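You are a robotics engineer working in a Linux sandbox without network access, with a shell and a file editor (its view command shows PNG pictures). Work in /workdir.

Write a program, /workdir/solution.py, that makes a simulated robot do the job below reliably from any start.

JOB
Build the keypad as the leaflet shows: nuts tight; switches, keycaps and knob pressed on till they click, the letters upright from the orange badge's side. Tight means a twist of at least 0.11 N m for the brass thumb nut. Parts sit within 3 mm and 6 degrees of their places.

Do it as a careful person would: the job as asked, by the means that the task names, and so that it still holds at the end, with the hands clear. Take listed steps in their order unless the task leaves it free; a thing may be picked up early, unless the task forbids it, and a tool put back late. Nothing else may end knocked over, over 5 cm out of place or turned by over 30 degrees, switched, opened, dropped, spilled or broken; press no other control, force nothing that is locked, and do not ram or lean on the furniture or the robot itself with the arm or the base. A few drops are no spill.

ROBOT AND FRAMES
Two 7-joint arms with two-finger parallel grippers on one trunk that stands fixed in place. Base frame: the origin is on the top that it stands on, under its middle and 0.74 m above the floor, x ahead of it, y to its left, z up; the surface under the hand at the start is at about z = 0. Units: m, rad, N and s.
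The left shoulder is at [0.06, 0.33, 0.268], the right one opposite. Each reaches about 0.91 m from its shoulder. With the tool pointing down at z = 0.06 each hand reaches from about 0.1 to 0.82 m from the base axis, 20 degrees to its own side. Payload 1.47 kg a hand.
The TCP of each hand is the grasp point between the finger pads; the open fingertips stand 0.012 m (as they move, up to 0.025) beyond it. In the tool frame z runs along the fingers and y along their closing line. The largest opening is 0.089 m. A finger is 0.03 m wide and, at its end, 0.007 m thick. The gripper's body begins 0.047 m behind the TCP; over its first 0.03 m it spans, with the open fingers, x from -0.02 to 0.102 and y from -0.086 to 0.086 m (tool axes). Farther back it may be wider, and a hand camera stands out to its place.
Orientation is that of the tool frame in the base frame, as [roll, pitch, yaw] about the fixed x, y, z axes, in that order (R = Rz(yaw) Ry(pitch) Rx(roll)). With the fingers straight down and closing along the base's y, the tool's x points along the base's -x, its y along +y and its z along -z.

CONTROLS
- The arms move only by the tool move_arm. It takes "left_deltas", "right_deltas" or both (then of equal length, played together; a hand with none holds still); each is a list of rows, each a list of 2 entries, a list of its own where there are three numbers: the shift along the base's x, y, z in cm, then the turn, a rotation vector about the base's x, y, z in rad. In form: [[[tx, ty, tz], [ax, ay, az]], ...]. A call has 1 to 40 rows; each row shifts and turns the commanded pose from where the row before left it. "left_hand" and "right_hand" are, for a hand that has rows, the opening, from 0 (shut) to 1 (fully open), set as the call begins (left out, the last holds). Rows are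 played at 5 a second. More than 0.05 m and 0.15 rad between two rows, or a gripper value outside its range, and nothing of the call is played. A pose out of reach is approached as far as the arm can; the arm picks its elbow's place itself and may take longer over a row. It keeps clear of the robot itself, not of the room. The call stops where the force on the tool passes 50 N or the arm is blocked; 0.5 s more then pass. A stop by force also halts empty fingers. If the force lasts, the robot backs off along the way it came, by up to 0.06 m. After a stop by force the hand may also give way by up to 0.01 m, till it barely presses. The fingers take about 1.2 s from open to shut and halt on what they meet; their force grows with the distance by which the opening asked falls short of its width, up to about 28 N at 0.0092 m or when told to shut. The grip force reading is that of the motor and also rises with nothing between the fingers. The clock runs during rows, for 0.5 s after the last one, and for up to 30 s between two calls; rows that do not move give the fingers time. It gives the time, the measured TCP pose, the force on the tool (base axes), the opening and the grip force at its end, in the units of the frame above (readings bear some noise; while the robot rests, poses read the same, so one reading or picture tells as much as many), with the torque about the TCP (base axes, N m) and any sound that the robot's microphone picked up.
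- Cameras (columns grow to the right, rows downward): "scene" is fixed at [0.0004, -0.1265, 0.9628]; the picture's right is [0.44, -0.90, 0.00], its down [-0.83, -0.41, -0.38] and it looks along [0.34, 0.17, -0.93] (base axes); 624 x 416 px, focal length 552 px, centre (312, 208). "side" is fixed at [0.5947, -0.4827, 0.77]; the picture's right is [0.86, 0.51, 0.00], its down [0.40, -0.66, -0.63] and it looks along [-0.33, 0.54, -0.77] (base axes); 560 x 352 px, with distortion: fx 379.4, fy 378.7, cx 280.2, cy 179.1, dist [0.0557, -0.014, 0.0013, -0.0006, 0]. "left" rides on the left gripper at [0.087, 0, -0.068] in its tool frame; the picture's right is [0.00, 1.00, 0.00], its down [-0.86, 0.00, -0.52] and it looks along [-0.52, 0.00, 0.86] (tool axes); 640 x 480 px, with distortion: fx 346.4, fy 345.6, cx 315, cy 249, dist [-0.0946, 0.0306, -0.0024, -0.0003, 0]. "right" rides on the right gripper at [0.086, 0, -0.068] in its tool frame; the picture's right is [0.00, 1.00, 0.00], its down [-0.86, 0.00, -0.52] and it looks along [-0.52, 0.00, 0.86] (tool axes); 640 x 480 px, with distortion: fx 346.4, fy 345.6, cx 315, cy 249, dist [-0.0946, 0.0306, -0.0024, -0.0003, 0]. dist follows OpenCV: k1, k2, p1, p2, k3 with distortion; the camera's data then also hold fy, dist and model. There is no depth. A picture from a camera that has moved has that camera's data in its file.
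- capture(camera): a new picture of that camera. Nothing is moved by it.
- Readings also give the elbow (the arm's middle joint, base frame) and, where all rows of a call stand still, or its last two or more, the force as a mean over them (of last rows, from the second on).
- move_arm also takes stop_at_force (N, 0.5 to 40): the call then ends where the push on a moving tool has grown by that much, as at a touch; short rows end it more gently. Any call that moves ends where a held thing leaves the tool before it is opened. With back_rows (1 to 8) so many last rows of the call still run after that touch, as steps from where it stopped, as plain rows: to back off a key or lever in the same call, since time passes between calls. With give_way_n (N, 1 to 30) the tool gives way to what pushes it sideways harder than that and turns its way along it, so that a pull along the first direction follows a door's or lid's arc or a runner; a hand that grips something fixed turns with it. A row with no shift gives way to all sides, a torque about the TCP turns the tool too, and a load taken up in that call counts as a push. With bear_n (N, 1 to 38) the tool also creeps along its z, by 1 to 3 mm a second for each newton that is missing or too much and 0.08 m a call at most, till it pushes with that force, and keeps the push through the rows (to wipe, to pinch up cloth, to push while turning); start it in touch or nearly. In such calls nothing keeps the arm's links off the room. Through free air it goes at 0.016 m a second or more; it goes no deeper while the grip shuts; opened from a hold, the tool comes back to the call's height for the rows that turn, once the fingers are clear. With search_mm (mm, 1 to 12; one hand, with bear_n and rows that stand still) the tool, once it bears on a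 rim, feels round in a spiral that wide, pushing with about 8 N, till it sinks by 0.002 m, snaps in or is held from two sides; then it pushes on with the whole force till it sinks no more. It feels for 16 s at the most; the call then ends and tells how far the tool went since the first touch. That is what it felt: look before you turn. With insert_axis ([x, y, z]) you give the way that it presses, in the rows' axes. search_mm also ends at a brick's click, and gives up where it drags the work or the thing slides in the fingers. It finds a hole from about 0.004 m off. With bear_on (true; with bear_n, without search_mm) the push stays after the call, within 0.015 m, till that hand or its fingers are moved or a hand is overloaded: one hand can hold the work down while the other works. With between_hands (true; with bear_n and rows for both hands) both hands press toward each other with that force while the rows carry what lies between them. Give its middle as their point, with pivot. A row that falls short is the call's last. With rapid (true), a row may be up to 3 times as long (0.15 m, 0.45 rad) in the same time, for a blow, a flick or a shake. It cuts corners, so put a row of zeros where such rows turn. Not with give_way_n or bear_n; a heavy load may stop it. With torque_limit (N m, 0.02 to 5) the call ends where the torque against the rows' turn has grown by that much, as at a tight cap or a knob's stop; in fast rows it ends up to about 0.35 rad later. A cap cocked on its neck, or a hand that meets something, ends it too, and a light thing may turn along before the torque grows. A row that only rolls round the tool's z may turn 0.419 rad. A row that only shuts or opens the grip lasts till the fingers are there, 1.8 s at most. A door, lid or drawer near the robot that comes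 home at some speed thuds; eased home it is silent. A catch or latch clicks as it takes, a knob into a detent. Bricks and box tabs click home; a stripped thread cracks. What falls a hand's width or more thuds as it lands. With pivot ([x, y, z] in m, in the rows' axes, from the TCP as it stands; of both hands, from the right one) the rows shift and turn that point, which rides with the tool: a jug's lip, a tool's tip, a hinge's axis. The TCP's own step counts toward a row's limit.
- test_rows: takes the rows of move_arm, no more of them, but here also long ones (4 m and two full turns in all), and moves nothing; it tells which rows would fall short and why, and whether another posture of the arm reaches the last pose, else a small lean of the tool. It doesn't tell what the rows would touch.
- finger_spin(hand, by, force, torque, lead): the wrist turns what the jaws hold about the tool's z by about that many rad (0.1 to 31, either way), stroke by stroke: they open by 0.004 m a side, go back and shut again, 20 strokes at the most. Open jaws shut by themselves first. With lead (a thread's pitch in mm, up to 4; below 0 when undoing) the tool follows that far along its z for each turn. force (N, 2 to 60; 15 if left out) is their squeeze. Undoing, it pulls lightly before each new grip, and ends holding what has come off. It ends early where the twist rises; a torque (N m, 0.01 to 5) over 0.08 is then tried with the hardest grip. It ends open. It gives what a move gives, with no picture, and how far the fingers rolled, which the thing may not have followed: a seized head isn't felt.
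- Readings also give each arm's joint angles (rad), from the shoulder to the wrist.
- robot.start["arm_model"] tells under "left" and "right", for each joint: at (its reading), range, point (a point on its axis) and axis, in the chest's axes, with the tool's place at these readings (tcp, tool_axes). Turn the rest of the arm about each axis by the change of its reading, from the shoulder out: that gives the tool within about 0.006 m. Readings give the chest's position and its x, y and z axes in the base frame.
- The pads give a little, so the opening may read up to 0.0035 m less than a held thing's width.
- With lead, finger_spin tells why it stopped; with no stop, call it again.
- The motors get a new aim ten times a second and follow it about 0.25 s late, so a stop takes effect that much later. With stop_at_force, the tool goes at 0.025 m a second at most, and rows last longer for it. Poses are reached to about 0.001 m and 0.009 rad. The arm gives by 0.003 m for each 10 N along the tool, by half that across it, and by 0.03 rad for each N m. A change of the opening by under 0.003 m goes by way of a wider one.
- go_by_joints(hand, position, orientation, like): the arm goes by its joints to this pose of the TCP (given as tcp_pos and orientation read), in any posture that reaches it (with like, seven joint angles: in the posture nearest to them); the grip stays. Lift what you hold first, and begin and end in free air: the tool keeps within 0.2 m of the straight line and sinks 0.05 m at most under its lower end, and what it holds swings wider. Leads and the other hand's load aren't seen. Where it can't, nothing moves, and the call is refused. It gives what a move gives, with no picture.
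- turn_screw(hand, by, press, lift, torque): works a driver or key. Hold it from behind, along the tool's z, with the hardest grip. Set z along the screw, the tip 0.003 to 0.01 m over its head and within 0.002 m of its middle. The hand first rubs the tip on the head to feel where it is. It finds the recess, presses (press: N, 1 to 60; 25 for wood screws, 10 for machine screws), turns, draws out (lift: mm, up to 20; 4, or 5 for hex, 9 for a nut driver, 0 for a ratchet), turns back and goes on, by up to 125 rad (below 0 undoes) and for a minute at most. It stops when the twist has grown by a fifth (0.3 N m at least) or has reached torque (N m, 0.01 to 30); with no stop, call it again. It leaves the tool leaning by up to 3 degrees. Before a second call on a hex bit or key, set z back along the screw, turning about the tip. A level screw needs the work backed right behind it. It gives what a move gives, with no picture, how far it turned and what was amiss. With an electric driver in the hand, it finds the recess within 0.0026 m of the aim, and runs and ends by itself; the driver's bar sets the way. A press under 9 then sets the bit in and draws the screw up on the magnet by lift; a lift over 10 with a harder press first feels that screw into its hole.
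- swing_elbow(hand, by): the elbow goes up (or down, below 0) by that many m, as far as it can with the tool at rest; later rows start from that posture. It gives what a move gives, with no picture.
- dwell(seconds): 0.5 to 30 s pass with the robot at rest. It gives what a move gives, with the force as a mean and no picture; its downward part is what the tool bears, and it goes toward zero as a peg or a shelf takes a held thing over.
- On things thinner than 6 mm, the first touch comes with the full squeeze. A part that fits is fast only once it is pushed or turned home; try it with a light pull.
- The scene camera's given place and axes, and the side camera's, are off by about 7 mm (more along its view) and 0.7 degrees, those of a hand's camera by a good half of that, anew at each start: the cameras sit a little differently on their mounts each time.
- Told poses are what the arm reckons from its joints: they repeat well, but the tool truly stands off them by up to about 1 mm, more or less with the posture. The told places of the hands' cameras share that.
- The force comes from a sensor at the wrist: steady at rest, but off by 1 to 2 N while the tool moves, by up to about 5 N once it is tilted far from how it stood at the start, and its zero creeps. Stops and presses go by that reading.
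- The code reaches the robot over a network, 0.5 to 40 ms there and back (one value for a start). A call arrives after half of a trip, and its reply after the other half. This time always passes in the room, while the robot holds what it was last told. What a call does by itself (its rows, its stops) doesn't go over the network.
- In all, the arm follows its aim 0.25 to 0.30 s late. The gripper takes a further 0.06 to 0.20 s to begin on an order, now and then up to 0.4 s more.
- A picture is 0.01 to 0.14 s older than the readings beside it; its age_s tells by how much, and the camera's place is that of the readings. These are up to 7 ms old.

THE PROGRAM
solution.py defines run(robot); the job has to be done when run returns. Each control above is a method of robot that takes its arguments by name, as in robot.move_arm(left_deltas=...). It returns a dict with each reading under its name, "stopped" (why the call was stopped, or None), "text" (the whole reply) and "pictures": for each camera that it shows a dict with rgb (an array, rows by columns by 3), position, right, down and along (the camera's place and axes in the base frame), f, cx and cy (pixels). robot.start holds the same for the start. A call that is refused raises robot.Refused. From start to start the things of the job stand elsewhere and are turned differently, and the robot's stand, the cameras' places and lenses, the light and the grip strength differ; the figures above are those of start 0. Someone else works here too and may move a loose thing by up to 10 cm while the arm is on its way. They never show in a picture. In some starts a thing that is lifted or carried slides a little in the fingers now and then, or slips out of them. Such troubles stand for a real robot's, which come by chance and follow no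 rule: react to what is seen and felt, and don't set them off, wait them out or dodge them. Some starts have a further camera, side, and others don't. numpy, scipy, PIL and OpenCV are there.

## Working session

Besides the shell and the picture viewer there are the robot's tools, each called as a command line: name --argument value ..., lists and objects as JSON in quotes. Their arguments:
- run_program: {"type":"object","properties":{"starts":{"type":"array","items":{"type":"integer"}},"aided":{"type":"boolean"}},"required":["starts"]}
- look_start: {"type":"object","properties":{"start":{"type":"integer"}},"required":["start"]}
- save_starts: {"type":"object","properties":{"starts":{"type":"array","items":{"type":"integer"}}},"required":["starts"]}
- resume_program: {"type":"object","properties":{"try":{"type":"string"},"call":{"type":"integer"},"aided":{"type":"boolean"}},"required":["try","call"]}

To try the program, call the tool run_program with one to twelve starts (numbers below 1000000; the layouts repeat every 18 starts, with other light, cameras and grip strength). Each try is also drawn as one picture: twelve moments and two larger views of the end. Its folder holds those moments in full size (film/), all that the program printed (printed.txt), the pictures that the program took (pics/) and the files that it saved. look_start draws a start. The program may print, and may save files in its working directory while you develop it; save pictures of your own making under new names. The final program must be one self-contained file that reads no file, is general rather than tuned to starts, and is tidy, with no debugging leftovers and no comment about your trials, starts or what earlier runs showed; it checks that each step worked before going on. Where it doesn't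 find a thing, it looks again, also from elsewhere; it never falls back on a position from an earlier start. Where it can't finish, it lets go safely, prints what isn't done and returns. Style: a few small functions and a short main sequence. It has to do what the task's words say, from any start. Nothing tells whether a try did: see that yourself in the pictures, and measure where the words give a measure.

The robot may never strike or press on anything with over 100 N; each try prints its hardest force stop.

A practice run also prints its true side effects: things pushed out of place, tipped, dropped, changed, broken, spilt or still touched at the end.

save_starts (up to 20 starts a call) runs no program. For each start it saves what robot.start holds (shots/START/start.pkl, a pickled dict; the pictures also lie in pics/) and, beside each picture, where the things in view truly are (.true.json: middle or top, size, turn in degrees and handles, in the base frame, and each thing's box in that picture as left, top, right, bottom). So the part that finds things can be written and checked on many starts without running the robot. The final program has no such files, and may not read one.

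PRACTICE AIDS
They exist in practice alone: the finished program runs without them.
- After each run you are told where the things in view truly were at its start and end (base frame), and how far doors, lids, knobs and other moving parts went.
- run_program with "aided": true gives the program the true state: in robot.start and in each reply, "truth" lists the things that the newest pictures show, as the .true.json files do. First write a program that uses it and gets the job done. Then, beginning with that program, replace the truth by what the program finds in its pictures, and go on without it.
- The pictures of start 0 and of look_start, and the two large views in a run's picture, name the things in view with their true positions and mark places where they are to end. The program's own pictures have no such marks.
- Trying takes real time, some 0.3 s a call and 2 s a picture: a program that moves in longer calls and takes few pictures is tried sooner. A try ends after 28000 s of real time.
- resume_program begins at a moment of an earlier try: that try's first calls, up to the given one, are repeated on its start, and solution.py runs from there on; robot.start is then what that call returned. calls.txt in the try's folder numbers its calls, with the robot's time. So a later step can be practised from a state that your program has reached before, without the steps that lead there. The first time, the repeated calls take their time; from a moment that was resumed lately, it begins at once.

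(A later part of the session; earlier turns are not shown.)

```bash
cd /workdir; ls; ls dev; wc -l dev/p*.py; cat dev/trial.py; cat dev/mk.sh; cat dev/resume.py
```

```text
__pycache__
dev
old
pics
runs
shots
solution.py
start0
tmp
drop.py
e1.py
e2.py
edit.py
elbow.py
elbow2.py
f.sh
fake.py
hard.py
lab.py
load.py
mk.sh
nonut.py
nuts.py
o.sh
p1_geometry.py
p2_view.py
p3_room.py
p4_find.py
p5_arm.py
p6_grasp.py
p7_job.py
pv.py
resume.py
s.sh
snaps.py
spy.py
t.py
t2.py
tri.py
trial.py
  282 dev/p1_geometry.py
  206 dev/p2_view.py
   60 dev/p3_room.py
  204 dev/p4_find.py
  290 dev/p5_arm.py
  123 dev/p6_grasp.py
  363 dev/p7_job.py
   14 dev/pv.py
 1542 total
restore(bench, '034_start117', 272)
room = bench.room; plate = room.all('plate')[0]; print(ps(plate.pose), [h.parked for h in bench.hands])
hand = [h for h in bench.hands if not h.parked][0]
def drag(part, at, way, force, yaw):
    p = apply(part.pose, np.r_[at, part.shape.half[2] * 2 / MM] * MM)
    T = hand_pose(p + (tip_reach(0) + 4 * MM) * Z, yaw)
    hand.go(hover(T)[None]); hand.line(backed(T), opening=0); hand.grip(0); hand.advance(30 * MM, force=2, step=2 * MM)
    hand.line(pose(way) @ hand.aim, step=2 * MM, bear_n=force); hand.aim = hand.tool
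    hand.withdraw(); hand.grip(OPEN); tell(hand, part.kind, 'base'); bench.inspect(part)
down = unit(plate.pose[:3, 2] * [1, 1, 0]); side = np.sign(down @ plate.pose[:3, 1])
drag(plate, (-20, 8 * side), down * 40 * MM, 3, 83 * DEG)
hand = [h for h in bench.hands if not h.parked][0]
drag(plate, (-20, 8 * side), down * 30 * MM, 6, 83 * DEG)
#!/bin/bash
cd /workdir; cat dev/p[0-9]_*.py > solution.py; for f in "$@"; do cat dev/$f.py >> solution.py; done; python3 -m py_compile solution.py; wc -l solution.py


import glob, json
def restore(bench, name, call):
    L = []
    with open(f'/workdir/runs/{name}/log.pkl', 'rb') as f:
        while True:
            try: l = pickle.load(f)
            except Exception: break
            if l['call'] > call: break
            L.append(l)
    for hand in bench.hands:
        l = [l for l in L if l['cam'] == hand.side][-1]; hand.mount, hand.cast = l['mount'], l['cast']
        hand.parked = hand.tool[2, 3] > 0.4
    l = L[-1]; shape = SHAPES['base']
    for k, at, h in STEPS[:len(l['fitted'])]: shape = shape.joined(SHAPES[k], pose(np.r_[at, h] * MM))
    bench.room.fitted = list(l['fitted']); bench.room.things = [Thing(k, T, shape if k == 'base' else None) for k, T in l['things'] if k != 'cloth']
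    bench.room.keypad.sure = True
def tell(hand, *kinds):
    hand.look()
    for t in SPY['r'].truth:
        if KIND.get(t['name']) in kinds: print('  TRUE', t['name'], np.array(t['centre']) * 1e3, t['yaw'], t['tilt'])
def run(robot):
    SPY['r'] = Spy(robot)
    try: exec(open('/workdir/dev/trial.py').read(), {**globals(), 'bench': Bench(SPY['r'])})
    except Exception: traceback.print_exc(file=sys.stdout)
    print('END calls', SPY['r'].n, 't', round(time.time() - SPY['r'].t0))
```

```bash
cd /workdir; cat dev/p7_job.py
```

```text
# ------------------------------------------------------------------ fastening; 'gap' is the part's height over its seat

def lay_on(hand, gap):
    """Lowers a strip over the studs. Tells whether it went down."""
    hand.advance(gap() - release_height(hand.hold, hand.width), force=4, step=2 * MM)
    return gap() < release_height(hand.hold, hand.width) + 3.5 * MM


def tighten(hand):
    """Turns the nut on with the hardest grip. Tells whether it stands up to the twist."""
    hand.line(hand.aim @ about(Z, min(2.1 + hand.sign * hand.read('joint angles')[6], 0)))  # back from the wrist's limit
    zero, twists = hand.read('ft_torque')[2], [0]
    hand.grip(0)
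    while len(twists) < 7 and max(twists) < 0.16:
        hand.line(hand.aim @ about(Z, 0.1))
        twists.append(hand.read('ft_torque')[2] - zero)
    return max(twists) > 0.125


def screw_on(hand, gap):
    """Spins a nut down its stud and tightens it. Tells whether it is tight."""
    hand.advance(gap() + 1 * MM, force=4)
    if gap() > 8 * MM:
        return False
    for _ in range(6):
        hand.call(hand.robot.finger_spin, hand=hand.side, by=25, force=15, torque=0.15, lead=0.8)
        if 'twist' in hand.stopped and tighten(hand) and gap() < 3 * MM:
            return True
    hand.release()
    raise Trouble('the nut did not come tight')


def press_on(hand, gap):
    """Presses a switch, a keycap or the knob on. Tells whether it clicked home."""
    if not hand.clicked:
        hand.advance(gap() + 4 * MM, force=7)
    if not hand.clicked:
        hand.line(*[hand.aim] * 3, bear_n=12, search_mm=3)
    if not hand.clicked or hand.load.kind != 'switch':  # a hard push may spring a switch that has clicked
        hand.advance(8 * MM, force=15, step=0.5 * MM)
    if not hand.clicked:
        hand.advance(-3 * MM, force=5, step=0.5 * MM)  # it may click as the push comes off
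    hand.clicked &= gap() < 2.5 * MM
    return hand.clicked


# ------------------------------------------------------------------ the job

# The leaflet's steps: the part, its place on the base, and the height of its underside over the base's.
STEPS = ([('foam', (0, 0), 11.7), ('circuit', (0, 0), 14.7), ('plate', (0, 0), 16.3)] + [('nut', at, 21.3) for at in STUDS]
         + [('switch', at, 16.9) for at in KEYS] + [(cap, at, 29.3) for cap, at in zip(CAPS, KEYS)] + [('knob', SHAFT, 25.3)])

# Where the left hand stands to look over the table (x, y, yaw); the right hand mirrors it.
LOOKOUTS = [(0.3, 0.09, 0), (0.3, 0.3, 20 * DEG), (0.28, 0.36, np.pi), (0.23, 0.1, np.pi)]

# How far a fit may stray from what is known: of a thing that lies still, of one that may slide in the fingers,
# and of a strip that is laid on the studs.
LYING = [2 * MM, 2 * MM, 0.15 * MM, 0.003, 0.003, 0.05]
HELD = [0.15 * MM, 1 * MM, 2 * MM, 0.01, 0.02, 0.02]
LAID = [0.5 * MM, 0.5 * MM, 2 * MM, 0.02, 0.03, 0.03]


def apart(shape, A, B):
    """How far two poses of a part are apart along its length, as a vector for each end."""
    ends = shape.middle + np.outer([-1, 1], X) * (shape.half[0] - shape.half[1])
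    return apply(A, ends) - apply(B, ends)


class Bench:
    """The two hands at work, and what they know of the room."""

    def __init__(self, robot):
        self.room, self.random = Room(), np.random.default_rng(0)
        self.hands = left, right = [Hand(robot, side, self.room) for side in ('left', 'right')]
        left.other, right.other = right, left
        self.checked, self.setbacks = False, 0

    def noise(self, count):
        """Random costs that grow with the setbacks, so that what went wrong is tried in another way."""
        return self.random.random(count) * 0.3 * min(self.setbacks, 5)

    def survey(self):
        """Looks over the whole table, each time from slightly other places after a setback."""
        views = []
        for hand in sorted(self.hands, key=lambda hand: hand.parked):
            for x, y, yaw in LOOKOUTS:
                shift = (self.noise(2) - self.noise(2)) * 0.04
                turn = np.array([0, -1, 1, -2, 2]) * 15 * DEG
                hand.go(hand_pose([x + shift[0], (y + shift[1]) * hand.sign, 0.27], yaw * hand.sign + turn), np.abs(turn) + self.noise(5))
                if hand.mount is MOUNT:
                    hand.calibrate()
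                views.append(hand.look())
        map_table(views, self.room)
        self.room.surveyed, self.checked = True, False

    def look_at(self, point, distance, shun):
        """A close picture of the point, if possible from another side than the eyes to be shunned."""
        yaw, lean, ray, extra = grid(turns(12), np.array([0, -20, 20, 35]) * DEG, np.array([28, 42]) * DEG, [0, 0.015, 0.04, 0.1]).T
        sight = np.c_[-np.sin(ray), 0 * ray, np.cos(ray)] * (distance + extra)[:, None]
        poses = hand_pose(point, yaw, lean) @ pose(-sight - MOUNT[:3, 3])
        eyes = apply(poses, MOUNT[:3, 3])
        rays = unit(eyes - point)
        costs = 12 * extra + np.abs(lean) + 3 * np.abs(np.arccos(rays[:, 2]) - 28 * DEG) + 9 * self.room.hidden(eyes, point)
        costs += self.noise(len(poses)) + sum(4 * np.maximum(0.8 - norm(rays - unit(eye - point), axis=1), 0) for eye in shun)
        options = [(cost, i, hand) for hand in self.hands for cost, i in hand.choices(poses, costs + 0.4 * hand.parked)]
        for _, i, hand in sorted(options, key=lambda option: option[0]):
            if hand.travel(poses[i]):
                return hand.look()
        raise Trouble('no hand finds a way to look there')

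    def inspect(self, part):
        """Finds exactly how the part and its small neighbours lie, from two close pictures."""
        views = []
        for _ in range(2):
            views.append(self.look_at(part.centre, 0.2 if part.kind in LONG else 0.13, [view.eye for view in views]))
        near = [other for other in self.room.all(*SMALL) if other is not part and norm(other.centre - part.centre) < 50 * MM]
        for thing in [part, *near]:
            for view in views:
                view.explain(self.room.but(thing))
            T, share = locate(views, thing, [other for other in self.room.all(*LONG) if other is not thing])
            thing.sure = share > 0.5
            if thing.sure:
                thing.pose = T
            elif thing is part:
                self.room.mistakes.append(Thing(part.kind, part.pose))
                self.room.surveyed = False
                raise Trouble(f'the {part.kind} is not where it was seen')

    def follow(self, hand, part):
        """Looks whether the part still lies as it did, and gives the slight motion that corrects its pose."""
        blockers = [other for other in self.room.all(*LONG) if other is not part]
        slack = np.r_[np.abs(part.pose[:3, :3].T) @ LYING[:3], LYING[3:]]
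        T, share = fit_edges([hand.look()], part.shape, part.pose, slack, blockers)
        if share < 0.35 or norm(apart(part.shape, T, part.pose), axis=1).max() > 3 * MM:
            raise Trouble(f'the {part.kind} no longer lies as it did')
        motion, part.pose = T @ inv(part.pose), T
        return motion

    def grasp(self, part, grasps):
        """Shuts a hand on the part with the best of the grasps. Gives that hand, or None if none can be done."""
        tools, holds, widths, openings, costs = grasps
        hidden = sum(self.room.hidden(apply(T, MOUNT[:3, 3]), part.centre) for T in (tools, hover(tools)))
        shared, options = self.noise(len(tools)) + 3 * hidden, []
        for hand, own in zip(self.hands, costs):
            options += [(cost, i, hand) for cost, i in hand.options(tools, widths, openings, own + shared + 0.4 * hand.parked, part)]
        for _, i, hand in sorted(options, key=lambda option: option[0]):
            if hand.travel(hover(tools[i])):
                self.close_on(hand, part, tools[i], holds[i], widths[i], openings[i])
                return hand
        return None

    def close_on(self, hand, part, T, hold, width, opening):
        """Takes hold of the part from the hover pose, watching it all the way."""
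        T = self.follow(hand, part) @ T
        hand.shunned.append(hover(T))
        hand.line(backed(T), step=6 * MM, opening=opening)
        hand.advance(20 * MM, force=4, step=4 * MM)
        if norm(hand.tool[:3, 3] - T[:3, 3]) > 2.5 * MM:
            raise Trouble(f'the fingers do not get down to the {part.kind}')
        T = self.follow(hand, part) @ T
        hand.hold = along(X, apply(inv(hand.tool), T[:3, 3])[0]) @ along(Z, apply(inv(hand.tool), T[:3, 3])[2]) @ hold
        squeeze, hand.clicked = (3 if part.kind == 'foam' else 12) * MM, False
        hand.grip(width - squeeze)
        if not -4 * MM < hand.width - width < 2 * MM:
            hand.grip(opening)
            raise Trouble(f'the fingers did not get hold of the {part.kind}')
        hand.load, hand.empty_width = part, (hand.width + width - squeeze) / 2
        self.room.things.remove(part)

    def set_down(self, hand, *sites):
        """Sets the load down where there is room. If it touches down too soon, the table needs another look."""
        tools, costs = resting_places(hand, sites)
        T = tools[hand.approach(tools, costs + self.noise(len(tools)))]
        hand.line(backed(T))
        hand.advance(22 * MM, force=3, step=2 * MM)
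        self.room.surveyed &= hand.tool[2, 3] < T[2, 3] + 7 * MM
        hand.release()

    def seize(self, part):
        """Takes hold of the part in any way. Gives the hand, or None."""
        return self.grasp(part, shifting_grasps(self.hands, part, False)) or self.grasp(part, shifting_grasps(self.hands, part, True))

    def shift(self, part, *sites):
        """Moves the part to a free spot, more upright; or else a neighbour that keeps the fingers from it."""
        hand = self.seize(part)
        gaps = {other: part.shape.hull.distance(apply(inv(part.pose), [other.centre]), 1)[0]
                for other in self.room.all(*KIT) if other is not part and other.kind != 'base'}
        for other in sorted(gaps, key=lambda other: gaps[other] + 0.02 * self.noise(1)[0]):
            if not hand and gaps[other] < 45 * MM:
                self.inspect(other)
                hand = self.seize(other)
        if not hand:
            raise Trouble(f'the {part.kind} cannot be taken hold of')
        hand.withdraw()
        self.set_down(hand, *sites)

    def workable(self):
        """Whether the base lies firm and well out on the table, and a hand can turn all round over each stud."""
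        base, hold, loose = self.room.keypad.pose, upright_holds('nut')[0][0], self.room.all(*STRIPS, *SMALL)
        feet = apply(base, grid([-70, 70], [-20, 20], [0]) * MM)
        if (np.abs(feet[:, 2] - self.room.ground(feet)) > 3.5 * MM).any() or feet[:, 0].min() < 0.18:
            return False
        height = 45 if 'switch' in self.room.fitted else 30
        rounds = [base @ pose(np.r_[at, height] * MM) @ spins('nut') @ inv(hold) for at in STUDS]
        return all(any(np.isfinite(hand.crowding(tools, 19 * MM, 26 * MM, gone=loose)).sum() > 10
                       for hand in self.hands if hand.reach(tools[0]) > SPINNING) for tools in rounds)

    def move_base(self):
        """Takes one step toward a better place for the base: clears a part from there, or else moves the base."""
        site = building_site(self.room)
        for part in self.room.litter(site)[:1]:
            self.inspect(part)
            return self.shift(part, site)
        return self.shift(self.room.keypad)

    def get_ready(self):
        """Empties the hands, and makes sure of where things are and that the base lies well."""
        for hand in self.hands:
            if not hand.parked and hand.margins(hand.read('joint angles')[None]).min() < 0:
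                hand.withdraw()
            if hand.load:
                self.set_down(hand)
            if hand.width < OPEN - 5 * MM:
                hand.grip(OPEN)
        if not self.room.surveyed or not self.room.all('base'):
            self.survey()
        if not self.checked:
            keypad = self.room.keypad
            if not (keypad.sure and any(part.kind in STRIPS for part in self.room.litter(keypad))):  # hidden by a strip
                self.inspect(keypad)
            self.checked = self.workable()
            if not self.checked:
                self.move_base()
        return self.checked

    def sight_keypad(self, views):
        """Corrects the keypad's pose, which may have crept a little, from pictures that show a stretch of it."""
        keypad = self.room.keypad
        fits = [(*fit_edges(views, keypad.shape, keypad.pose @ along(X, shift), LYING, radii=(9, 6, 4, 3, 2, 2)), shift)
                for shift in np.array([0, -4, 4]) * MM]
        T, share, _ = max(fits, key=lambda fit: fit[1] - 5 * abs(fit[2]))
        if share < 0.4 or norm(apart(keypad.shape, T, keypad.pose), axis=1).max() > 6 * MM:
            raise Trouble('the base no longer lies as it did')
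        keypad.pose = T

    def bring(self, hand, seat):
        """Carries the load to just over its seat, by sight of both."""
        part, keypad = hand.load, self.room.keypad
        seats = along(Z, release_height(hand.hold, hand.width)) @ seat @ spins(part.kind)
        seat = seats[hand.approach(keypad.pose @ seats @ inv(hand.hold), self.noise(len(seats)))]
        views, above = [], hand.aim
        for aside in (-50 * MM, 50 * MM) if part.kind in STRIPS else (0,):
            if aside:
                hand.line(along(keypad.pose[:3, 1], aside) @ above)
            view = hand.look()
            held, share = fit_edges([view], part.shape, hand.tool @ hand.hold, HELD, radii=(9, 6, 4, 3, 2, 2))
            view.fingers.append(Thing(part.kind, held))
            views.append(view)
        slip = inv(hand.tool @ hand.hold) @ held
        if share > 0.35:
            hand.hold = hand.hold @ slip
        if share <= 0.35 or norm(slip[:3, 3]) > 3 * MM or tilt(slip) > 4 * DEG:
            raise Trouble(f'the {part.kind} has slipped in the fingers')
        self.sight_keypad(views)
        hand.line(hover(keypad.pose @ seat @ inv(hand.hold)))
        hand.settle(keypad.pose @ seat @ along(Z, (18 if part.kind in STRIPS else 10) * MM) @ inv(hand.hold), part.shape.half[0])

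    def fasten(self, hand, seat):
        """Brings the load to its seat, makes it fast there and lets go."""
        part, keypad = hand.load, self.room.keypad

        def place():
            return (inv(keypad.pose @ seat) @ hand.tool @ hand.hold)[:3, 3]
        method = lay_on if part.kind in STRIPS else screw_on if part.kind == 'nut' else press_on
        for attempt in range(3):
            if attempt or part.kind in STRIPS or norm(place()[:2]) > (5 if part.kind == 'nut' else 2) * MM:
                hand.withdraw()
                self.bring(hand, seat)
            if method(hand, lambda: place()[2]):
                hand.release()
                if method is press_on and not hand.clicked:
                    raise Trouble(f'the {part.kind} came loose again')
                return
        raise Trouble(f'the {part.kind} does not go into its place')

    def seated(self, strip, seat):
        return norm(apart(strip.shape, strip.pose, self.room.keypad.pose @ seat), axis=1).max() < 2.5 * MM

    def confirm(self, hand, strip, seat):
        """Looks whether the strip lies in its place."""
        keypad = self.room.keypad
        hand.grip(OPEN)
        strip.pose, share = fit_edges([hand.look()], strip.shape, keypad.pose @ seat, LAID, [keypad])
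        if share < 0.4 or not self.seated(strip, seat):
            raise Trouble(f'the {strip.kind} does not seem to sit in its place')

    def work_on(self, kind, seat):
        """Fits a part of this kind, or first moves what has to be moved for that. Tells whether it is fitted."""
        keypad, parts = self.room.keypad, self.room.all(kind)
        if not parts:
            self.room.surveyed = False
            raise Trouble(f'no {kind} is to be seen')
        part = min(self.room.litter(keypad) or parts, key=lambda part: 0.1 * self.noise(1)[0] + (part.kind == kind)
                   + norm(part.centre - apply(keypad.pose, seat[:3, 3])))
        self.inspect(part)
        if not (part.kind == kind and kind in STRIPS and self.seated(part, seat)):
            fit = part.kind == kind and (kind in STRIPS or tilt(part.pose) < 8 * DEG)
            hand = fit and self.grasp(part, seating_grasps(self.hands, part, keypad.pose @ seat))
            if not hand:
                self.shift(part)
                return False
            try:
                self.fasten(hand, seat)
            except Trouble:
                if hand.load or not hand.clicked:  # else it clicked home as it left the fingers
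                    raise
            if kind in STRIPS:
                self.confirm(hand, part, seat)
        keypad.shape = keypad.shape.joined(part.shape, seat)
        self.room.things = self.room.but(part)
        self.room.fitted.append(kind)
        self.checked = kind != 'nut'
        return True

    def install(self, kind, seat):
        """Keeps at one step of the leaflet till it is done."""
        self.setbacks = 0
        for hand in self.hands:
            hand.shunned.clear()
        for _ in range(20):
            try:
                if self.get_ready() and self.work_on(kind, seat):
                    return
            except Trouble as trouble:
                print(f'Trying again: {trouble}.')
                self.setbacks, self.checked = self.setbacks + 1, False
                self.room.surveyed &= self.setbacks % 3 > 0
        raise Trouble(f'the {kind} could not be fitted')

    def stand_clear(self):
        """Lets go of anything still held, on what lies under it, and parks the hands."""
        for hand in sorted(self.hands, key=lambda hand: hand.parked):
            if hand.load:
                hand.line(along(Z, -hand.aim[2, 3]) @ hand.aim, step=5 * MM, stop_at_force=3)
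                hand.release()
            try:
                hand.park()
            except Trouble:
                hand.parked = True


def run(robot):
    bench = Bench(robot)
    bench.stand_clear()
    try:
        for kind, at, height in STEPS:
            bench.install(kind, pose(np.r_[at, height] * MM))
        print('The keypad is built.')
    except Trouble as trouble:
        print(f'Stopped: {trouble}. Not done:', ', '.join(step[0] for step in STEPS[len(bench.room.fitted):]))
    bench.stand_clear()
```

```bash
cd /workdir; cat dev/p1_geometry.py dev/p3_room.py
```

```text
"""Builds the shortcut keypad: foam, circuit board, plate, nuts, switches, keycaps and knob."""
import re
from functools import cached_property, lru_cache
from itertools import product

import cv2
import numpy as np
from numpy.linalg import inv, norm
from scipy.spatial import ConvexHull
from scipy.spatial.transform import Rotation

MM, DEG = 0.001, np.pi / 180
X, Y, Z = np.eye(3)


class Trouble(Exception):
    """A step did not work out."""


# ------------------------------------------------------------------ poses (most take whole stacks)

def pose(at=(0, 0, 0), turn=(0, 0, 0)):
    """A 4x4 pose from a place and a rotation vector."""
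    at, turn = np.broadcast_arrays(np.asarray(at, float), np.asarray(turn, float))
    T = np.zeros(at.shape[:-1] + (4, 4))
    T[..., :3, :3] = Rotation.from_rotvec(turn.reshape(-1, 3).copy()).as_matrix().reshape(at.shape + (3,))
    T[..., :3, 3], T[..., 3, 3] = at, 1
    return T


def along(axis, length):
    return pose(np.multiply.outer(length, axis))


def about(axis, angle):
    return pose(turn=np.multiply.outer(angle, axis))


def with_axes(at, axes):
    return pose(at, Rotation.from_matrix(np.transpose(axes)).as_rotvec())


def apply(T, points):
    moved = np.atleast_2d(points) @ np.swapaxes(T[..., :3, :3], -1, -2) + T[..., None, :3, 3]
    return moved if np.ndim(points) > 1 else moved[..., 0, :]


def turn_between(A, B):
    return Rotation.from_matrix(B[..., :3, :3] @ np.swapaxes(A[..., :3, :3], -1, -2)).as_rotvec()


def tilt(T):
    return np.arccos(np.clip(T[..., 2, 2], -1, 1))


def level(T):
    """The same pose with its z axis set plumb."""
    return pose(T[..., :3, 3]) @ about(Z, np.arctan2(T[..., 1, 0] - T[..., 0, 1], T[..., 0, 0] + T[..., 1, 1]))


def unit(v):
    return v / np.maximum(norm(v, axis=-1, keepdims=True), 1e-12)


def from_line(points, a, b):
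    """How far the points are from the stretch between a and b."""
    share = np.clip((points - a) @ (b - a) / ((b - a) @ (b - a)), 0, 1)
    return norm(points - a - share[..., None] * (b - a), axis=-1)


def grid(*axes):
    return np.stack(np.meshgrid(*axes, indexing='ij'), -1).reshape(-1, len(axes))


def turns(count):
    return np.arange(count) * 2 * np.pi / count


DOWN = about(Y, np.pi)


# ------------------------------------------------------------------ shapes (given in mm)

def ring(z, w, d=None, corner=0.0, at=(0, 0)):
    """A rounded rectangle w by d at height z; a circle if d is None."""
    if d is None:
        xy = w / 2 * 1.004 * np.c_[np.cos(turns(24)), np.sin(turns(24))]
    else:
        xy = np.array([(sx * (w / 2 - corner + corner * np.cos(a)), sy * (d / 2 - corner + corner * np.sin(a)))
                       for sx in (-1, 1) for sy in (-1, 1) for a in np.linspace(0, np.pi / 2, 4)])
    return np.c_[xy + at, np.full(len(xy), z)] * MM


class Solid:
    """A convex body of one paint: the hull of some points."""

    def __init__(self, paint, *points):
        hull = ConvexHull(np.unique(np.vstack(points).round(7), axis=0))
        self.paint, self.corners = paint, hull.points[hull.vertices]
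        self.middle, self.half = (hull.max_bound + hull.min_bound) / 2, (hull.max_bound - hull.min_bound) / 2
        self.faces, self.normals = hull.points[hull.simplices], hull.equations[:, :3]
        self.planes = np.unique(hull.equations.round(6), axis=0)
        f, k = np.nonzero(hull.neighbors > np.arange(len(hull.simplices))[:, None])
        sides = np.stack([self.normals[f], self.normals[hull.neighbors[f, k]]], 1)
        ends = np.stack([self.faces[f, (k + 1) % 3], self.faces[f, (k + 2) % 3]], 1)
        bend = (sides[:, 0] * sides[:, 1]).sum(1)
        self.sides, self.ends, self.sharp = sides[bend < 0.9999], ends[bend < 0.9999], bend[bend < 0.9999] < 0.8

    def edges(self, eye):
        """Points and directions along the outline and the creases that face the eye."""
        step = np.clip(self.half.max() / 11, 0.5 * MM, 3 * MM)
        facing = np.einsum('ijk,ik->ij', self.sides, eye - self.ends[:, 0]) > 0
        ends = self.ends[(facing.sum(1) == 1) | (facing.all(1) & self.sharp)]
        run = ends[:, 1] - ends[:, 0]
        length = norm(run, axis=1)
        total = np.cumsum(length)
        marks = np.arange(step / 2, length.sum(), step)
        i = np.searchsorted(total, marks).clip(max=len(total) - 1)
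        return np.c_[ends[i, 1] - run[i] * ((total[i] - marks) / length[i])[:, None], unit(run[i])]

    def surface(self, step):
        """Points all over the faces, about a step apart, and their normals."""
        a, sides = self.faces[:, 0], self.faces[:, 1:] - self.faces[:, :1]
        total = np.cumsum(norm(np.cross(sides[:, 0], sides[:, 1]), axis=1) / 2) / step ** 2
        marks = np.arange(0.5, total[-1])
        i, uv = np.searchsorted(total, marks), np.outer(marks, [0.7549, 0.5698]) % 1
        uv = np.where(uv.sum(1, keepdims=True) > 1, 1 - uv, uv)
        return a[i] + np.einsum('ij,ijk->ik', uv, sides[i]), self.normals[i]

    @cached_property
    def skin(self):
        return np.vstack([self.corners, self.surface(self.half.max() / 5)[0]])

    def distance(self, points, within):
        """At least how far the points lie outside the body; worked out closely only within that reach."""
        out = np.abs(points - self.middle) - self.half
        out = norm(np.maximum(out, 0), axis=-1) + np.minimum(out.max(-1), 0)
        near = out < within
        out[near] = np.maximum(out[near], (points[near] @ self.planes[:, :3].T + self.planes[:, 3]).max(-1))
        return out

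    def hides(self, eye, points, margin):
        """Which points lie behind or inside the body, grown by the margin."""
        n, c = self.planes[:, :3], self.planes[:, 3] - margin
        start = eye @ n.T + c
        rate = points @ n.T + c - start
        t = -start / np.where(np.abs(rate) < 1e-12, 1e-12, rate)
        return np.where(rate < 0, t, 0).max(-1) < np.minimum(np.where(rate >= 0, t, 1).min(-1), 1)


class Shape:
    """Solids that move as one."""

    def __init__(self, *solids):
        self.solids, self.bodies = solids, [solid for solid in solids if solid.paint != 'hole']
        self.skin = np.vstack([solid.skin for solid in self.bodies])
        self.hull = Solid(None, *(solid.corners for solid in solids))
        self.middle, self.half = self.hull.middle, self.hull.half

    def joined(self, other, T):
        return Shape(*self.solids, *(Solid(solid.paint, apply(T, solid.corners)) for solid in other.solids))

    def hides(self, eye, points, margin):
        hidden = self.hull.hides(eye, points, margin)
        if hidden.any():
            hidden[hidden] = np.any([solid.hides(eye, points[hidden], margin) for solid in self.bodies], 0)
        return hidden

    @lru_cache(None)
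    def speckles(self, count):
        """About so many points on the outer faces, with their normals, by paint. Upright steel only mirrors."""
        step, found = np.sqrt(sum(ConvexHull(solid.corners).area for solid in self.bodies) / count), {}
        for solid in self.bodies:
            points, normals = solid.surface(step)
            gaps = [other.distance(points + out * normals, MM) for other in self.solids for out in (0.03 * MM, 1.2 * MM)]
            shown = (np.min(gaps, 0) > 0) & ((solid.paint != 'steel') | (np.abs(normals[:, 2]) > 0.9))
            found.setdefault(solid.paint, []).extend(np.c_[points, normals][shown])
        return {paint: np.float32(rows) for paint, rows in found.items() if rows}


class Thing:
    """Something in the room, where it was last seen, and whether a close look has borne that out."""

    def __init__(self, kind, T, shape=None):
        self.kind, self.pose, self.shape, self.sure = kind, T, shape or SHAPES[kind], False

    @property
    def centre(self):
        return apply(self.pose, self.shape.middle)

    def covers(self, points, margin=0.0):
        """Which of the points lie over or under the thing."""
        return (np.abs(apply(inv(self.pose), points))[..., :2] < self.shape.half[:2] + margin).all(-1)


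def prism(paint, z0, z1, *outline, **where):
    return Solid(paint, ring(z0, *outline, **where), ring(z1, *outline, **where))


def mark(paint, z, *outline, **where):
    """A hole or an inlay in a face at height z."""
    return prism(paint, z - 0.04, z + 0.04, *outline, **where)


def strip(paint, thickness, *fittings):
    return Shape(prism(paint, 0, thickness, 196, 42, 3), *(mark('hole', thickness, 5.5, at=at) for at in STUDS), *fittings)


def keycap(paint):
    return Shape(Solid(paint, ring(0, 18, 18, 1.3), ring(8.5, 17.5, 17.5, 1.6), ring(12, 15.2, 15.2, 1.7)),
                 mark('hole', 0, 5.8, 5.8))


def finger_plate(y0, y1, y1_behind, width, z0, z1, corner):
    pad = ring(y0, width, z0 - z1, corner, at=(0, (z0 + z1) / 2))[:, [0, 2, 1]]
    back = pad.copy()
    back[:, 1] = np.interp(pad[:, 2] / MM, [z1, z0], [y1_behind, y1]) * MM
    return Solid('robot', pad, back)


# A thing's origin is in the middle of its underside; x is the reading direction and y points away from the badge.
STUDS, KEYS, SHAFT = [(-87, 7), (87, 7)], [(-58 + 21 * i, 0) for i in range(5)], (55, 0)
CAPS = ['red', 'green', 'yellow', 'blue', 'white']
SHAPES = {
    'base': Shape(prism('steel', 0, 10.8, 199.6, 51.4, 4),
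                  *(Solid('steel', ring(11, 4.8, at=at), ring(25.5, 4.8, at=at), ring(26.6, 3, at=at)) for at in STUDS)),
    'foam': strip('foam', 3),
    'circuit': strip('green', 1.6, prism('steel', 1.6, 5.8, 12, 12, at=SHAFT), prism('steel', 5.8, 19, 6, at=SHAFT)),
    'plate': strip('purple', 5, *(mark('hole', 5, 14, 14, at=at) for at in KEYS), mark('hole', 5, 14.7, 14.7, at=SHAFT)),
    'nut': Shape(prism('brass', 0, 3, 12.5), Solid('brass', ring(3, 17.7), ring(9.8, 17.7), ring(10.6, 16)),
                 mark('hole', 10.6, 5.6), mark('hole', 0, 5.6)),
    'switch': Shape(prism('black', 0, 4.5, 13.7, 13.7), prism('black', 4.5, 4.8, 14.7, 14.7),
                    Solid('white', ring(4.8, 14.7, 14.7, 1), ring(9.9, 13.8, 13.8, 1), ring(10.7, 12.4, 12.4, 1)),
                    prism('red', 10.7, 11.2, 6.3, 6.3), prism('red', 11.2, 15.8, 3.6, 3.6, 1.5)),
    'knob': Shape(Solid('black', ring(0, 19.5), ring(14.3, 19.5), ring(15.8, 17.4)), mark('steel', 15.8, 16.2),
                  mark('hole', 0, 6.5)),
    **{colour: keycap(colour) for colour in CAPS},
    'board': Shape(prism('wood', 0, 8, 560, 250, 8), *(prism('wood', 8, 17, 6, 26, at=(x, 88)) for x in (-125, -15, 95, 205)),
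                   *(prism('wood', 8, 17, 26, 6, at=(-238, y)) for y in (-45, 65))),
    'leaflet': Shape(Solid('paper', ring(0, 422, 200, at=(0, 97)), ring(262, 422, 3, at=(0, 149)))),
    'label': Shape(mark('paper', 0, 70, 14)),
    # The ground that the base and the fingers take up when it is set down.
    'site': Shape(mark('wood', 0, 224, 86)),
    # The robot's camera stand and the columns of its arms, in the base frame.
    'stand': Shape(prism('robot', 0, 45, 102), prism('robot', 45, 92, 72), prism('robot', 90, 106, 190, 58, 6, at=(-22, 0)),
                   Solid('robot', ring(100, 36, at=(-2, 0)), ring(700, 36, at=(-150, 0)))),
    'columns': Shape(*(prism('robot', 0, top, w, at=(60, y)) for y in (-330, 330) for top, w in ((12, 127), (330, 96)))),
}

# A finger's origin is in the middle of its pad's end, with y pointing outward.
FINGER = Shape(finger_plate(0, 2, 2, 28, -1, -37.1, 0.6), finger_plate(2, 6.7, 8.35, 32.6, 0, -38, 3),
               finger_plate(5, 13.85, 13.95, 16.9, -11.1, -45, 0.3),
               Solid('robot', *[ring(x, 11.9, at=(10.95, -45.4))[:, [2, 0, 1]] for x in (-13.8, 13.8)]))
LINKAGE = Shape(Solid('robot', MM * np.array([(x, y, z) for x in (-15, 15) for y, z in
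                                              ((3, -44), (18, -45), (42, -58), (42, -85), (-12, -85))])))
OPEN = 88.9 * MM


def tip_reach(width):
    """How far the fingertips stand beyond the TCP at this opening."""
    return -31.9 * MM + np.sqrt((56.3 * MM) ** 2 - (width / 2 - 8.6 * MM) ** 2)


def finger_poses(width):
    return about(Z, turns(2)) @ pose([0, width / 2, tip_reach(width)])


def balls(points, radius):
    return np.concatenate([points, np.broadcast_to(radius, points.shape[:-1])[..., None]], -1)


@lru_cache(300)
def hand_balls(width):
    """Balls (x, y, z, radius) in the tool frame that cover the hand, with a margin where it is bulky."""
    finger = np.vstack([grid(np.linspace(-14, 14, 7), [0, 7], [-1, -5, -10, -16, -23, -30]), grid(np.linspace(-14, 14, 7), [1, 6.7], [0]),
                        grid([-16.3, 16.3], [2, 7], [-2, -6, -12, -20, -30]), grid([-8, 0, 8], [14], [-11, -16, -22, -30]),
                        grid([-8, 0, 8], [10], [-5]), grid([-8, 0, 8], [12.5], [-8])]) * MM
    side = width / MM * 0.35 + 40
    body = [balls(grid([0], [-side, side], [-62, -85]), 21), balls(grid([0], [8 - side, side - 8], [-48]), 19),
            balls(grid([0], [-22, 22], [-78, -105, -130]), 39), balls(grid([-40], [-12, 12], [-100]), 25),
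            balls(np.array([(90, 0, -80), (88, 0, -95), (60, 0, -115)]), 25), balls(grid([0], [0], [-165, -205, -240]), 53)]
    return np.vstack([balls(apply(finger_poses(width), finger).reshape(-1, 3), 0), np.vstack(body) * MM])


# ------------------------------------------------------------------ the room

CELL = 2 * MM
TABLE = grid(np.arange(0, 0.62, CELL), np.arange(-0.6, 0.599, CELL), [0]).reshape(-1, 600, 3)


class Room:
    """All that the arms have to keep clear of. The parts that are fitted count as the base's own shape."""

    def __init__(self):
        self.things, self.fitted, self.mistakes = [Thing('stand', pose()), Thing('columns', pose())], [], []
        self.surveyed = False

    def all(self, *kinds):
        return [thing for thing in self.things if thing.kind in kinds]

    def but(self, *things):
        return [thing for thing in self.things if thing not in things]

    @property
    def keypad(self):
        if not self.all('base'):
            raise Trouble('the base is not to be seen')
        return self.all('base')[0]

    def ground(self, points):
        """The height of the table or the board under the points."""
        return sum(8 * MM * board.covers(points) for board in self.all('board'))

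    def litter(self, spot):
        """The loose parts that lie on that thing or right beside it."""
        return [part for part in self.all(*STRIPS, *SMALL) if spot.covers(apply(part.pose, part.shape.skin), 5 * MM).any()]

    def clearance(self, spheres, ignore=(), within=12 * MM):
        """The least gap between each stack of balls and the room, as far as it is under the reach given."""
        points, radii = spheres[..., :3], spheres[..., 3]
        gap = np.minimum.reduce([points[..., 2], 0.6 - np.abs(points[..., 1]), 0.64 - points[..., 0], radii + within]) - radii
        for thing in self.but(*ignore):
            reach = np.abs(thing.pose[:3, :3]) @ thing.shape.half + within
            near = np.logical_and.reduce([np.abs(points[..., k] - thing.centre[k]) < reach[k] + radii for k in range(3)])
            if near.any():
                local, r = apply(inv(thing.pose), points[near]), radii[near]
                gap[near] = np.minimum.reduce([gap[near]] + [s.distance(local, r + within) - r for s in thing.shape.bodies])
        return gap.min(-1, initial=within)

    def hidden(self, eyes, point):
        """From which of the eyes something tall stands before the point."""
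        rays = point + np.linspace(0.25, 1, 12)[:, None] * (eyes - point)[:, None]
        return self.clearance(balls(rays, 9 * MM)) < 0

    def leeway(self, points, things):
        """How far the ground is flat and free of these things around each point."""
        free = np.uint8(cv2.Laplacian(self.ground(TABLE), -1) == 0)
        for thing in things:
            for solid in thing.shape.solids[thing.kind == 'board':]:
                cells = (apply(thing.pose, solid.corners) - TABLE[0, 0])[:, [1, 0]] / CELL
                cv2.fillConvexPoly(free, cv2.convexHull(cells.round().astype(np.int32)), 0)
        return sample(cv2.distanceTransform(free, cv2.DIST_L2, 5), (points - TABLE[0, 0])[..., [1, 0]] / CELL) * CELL
```

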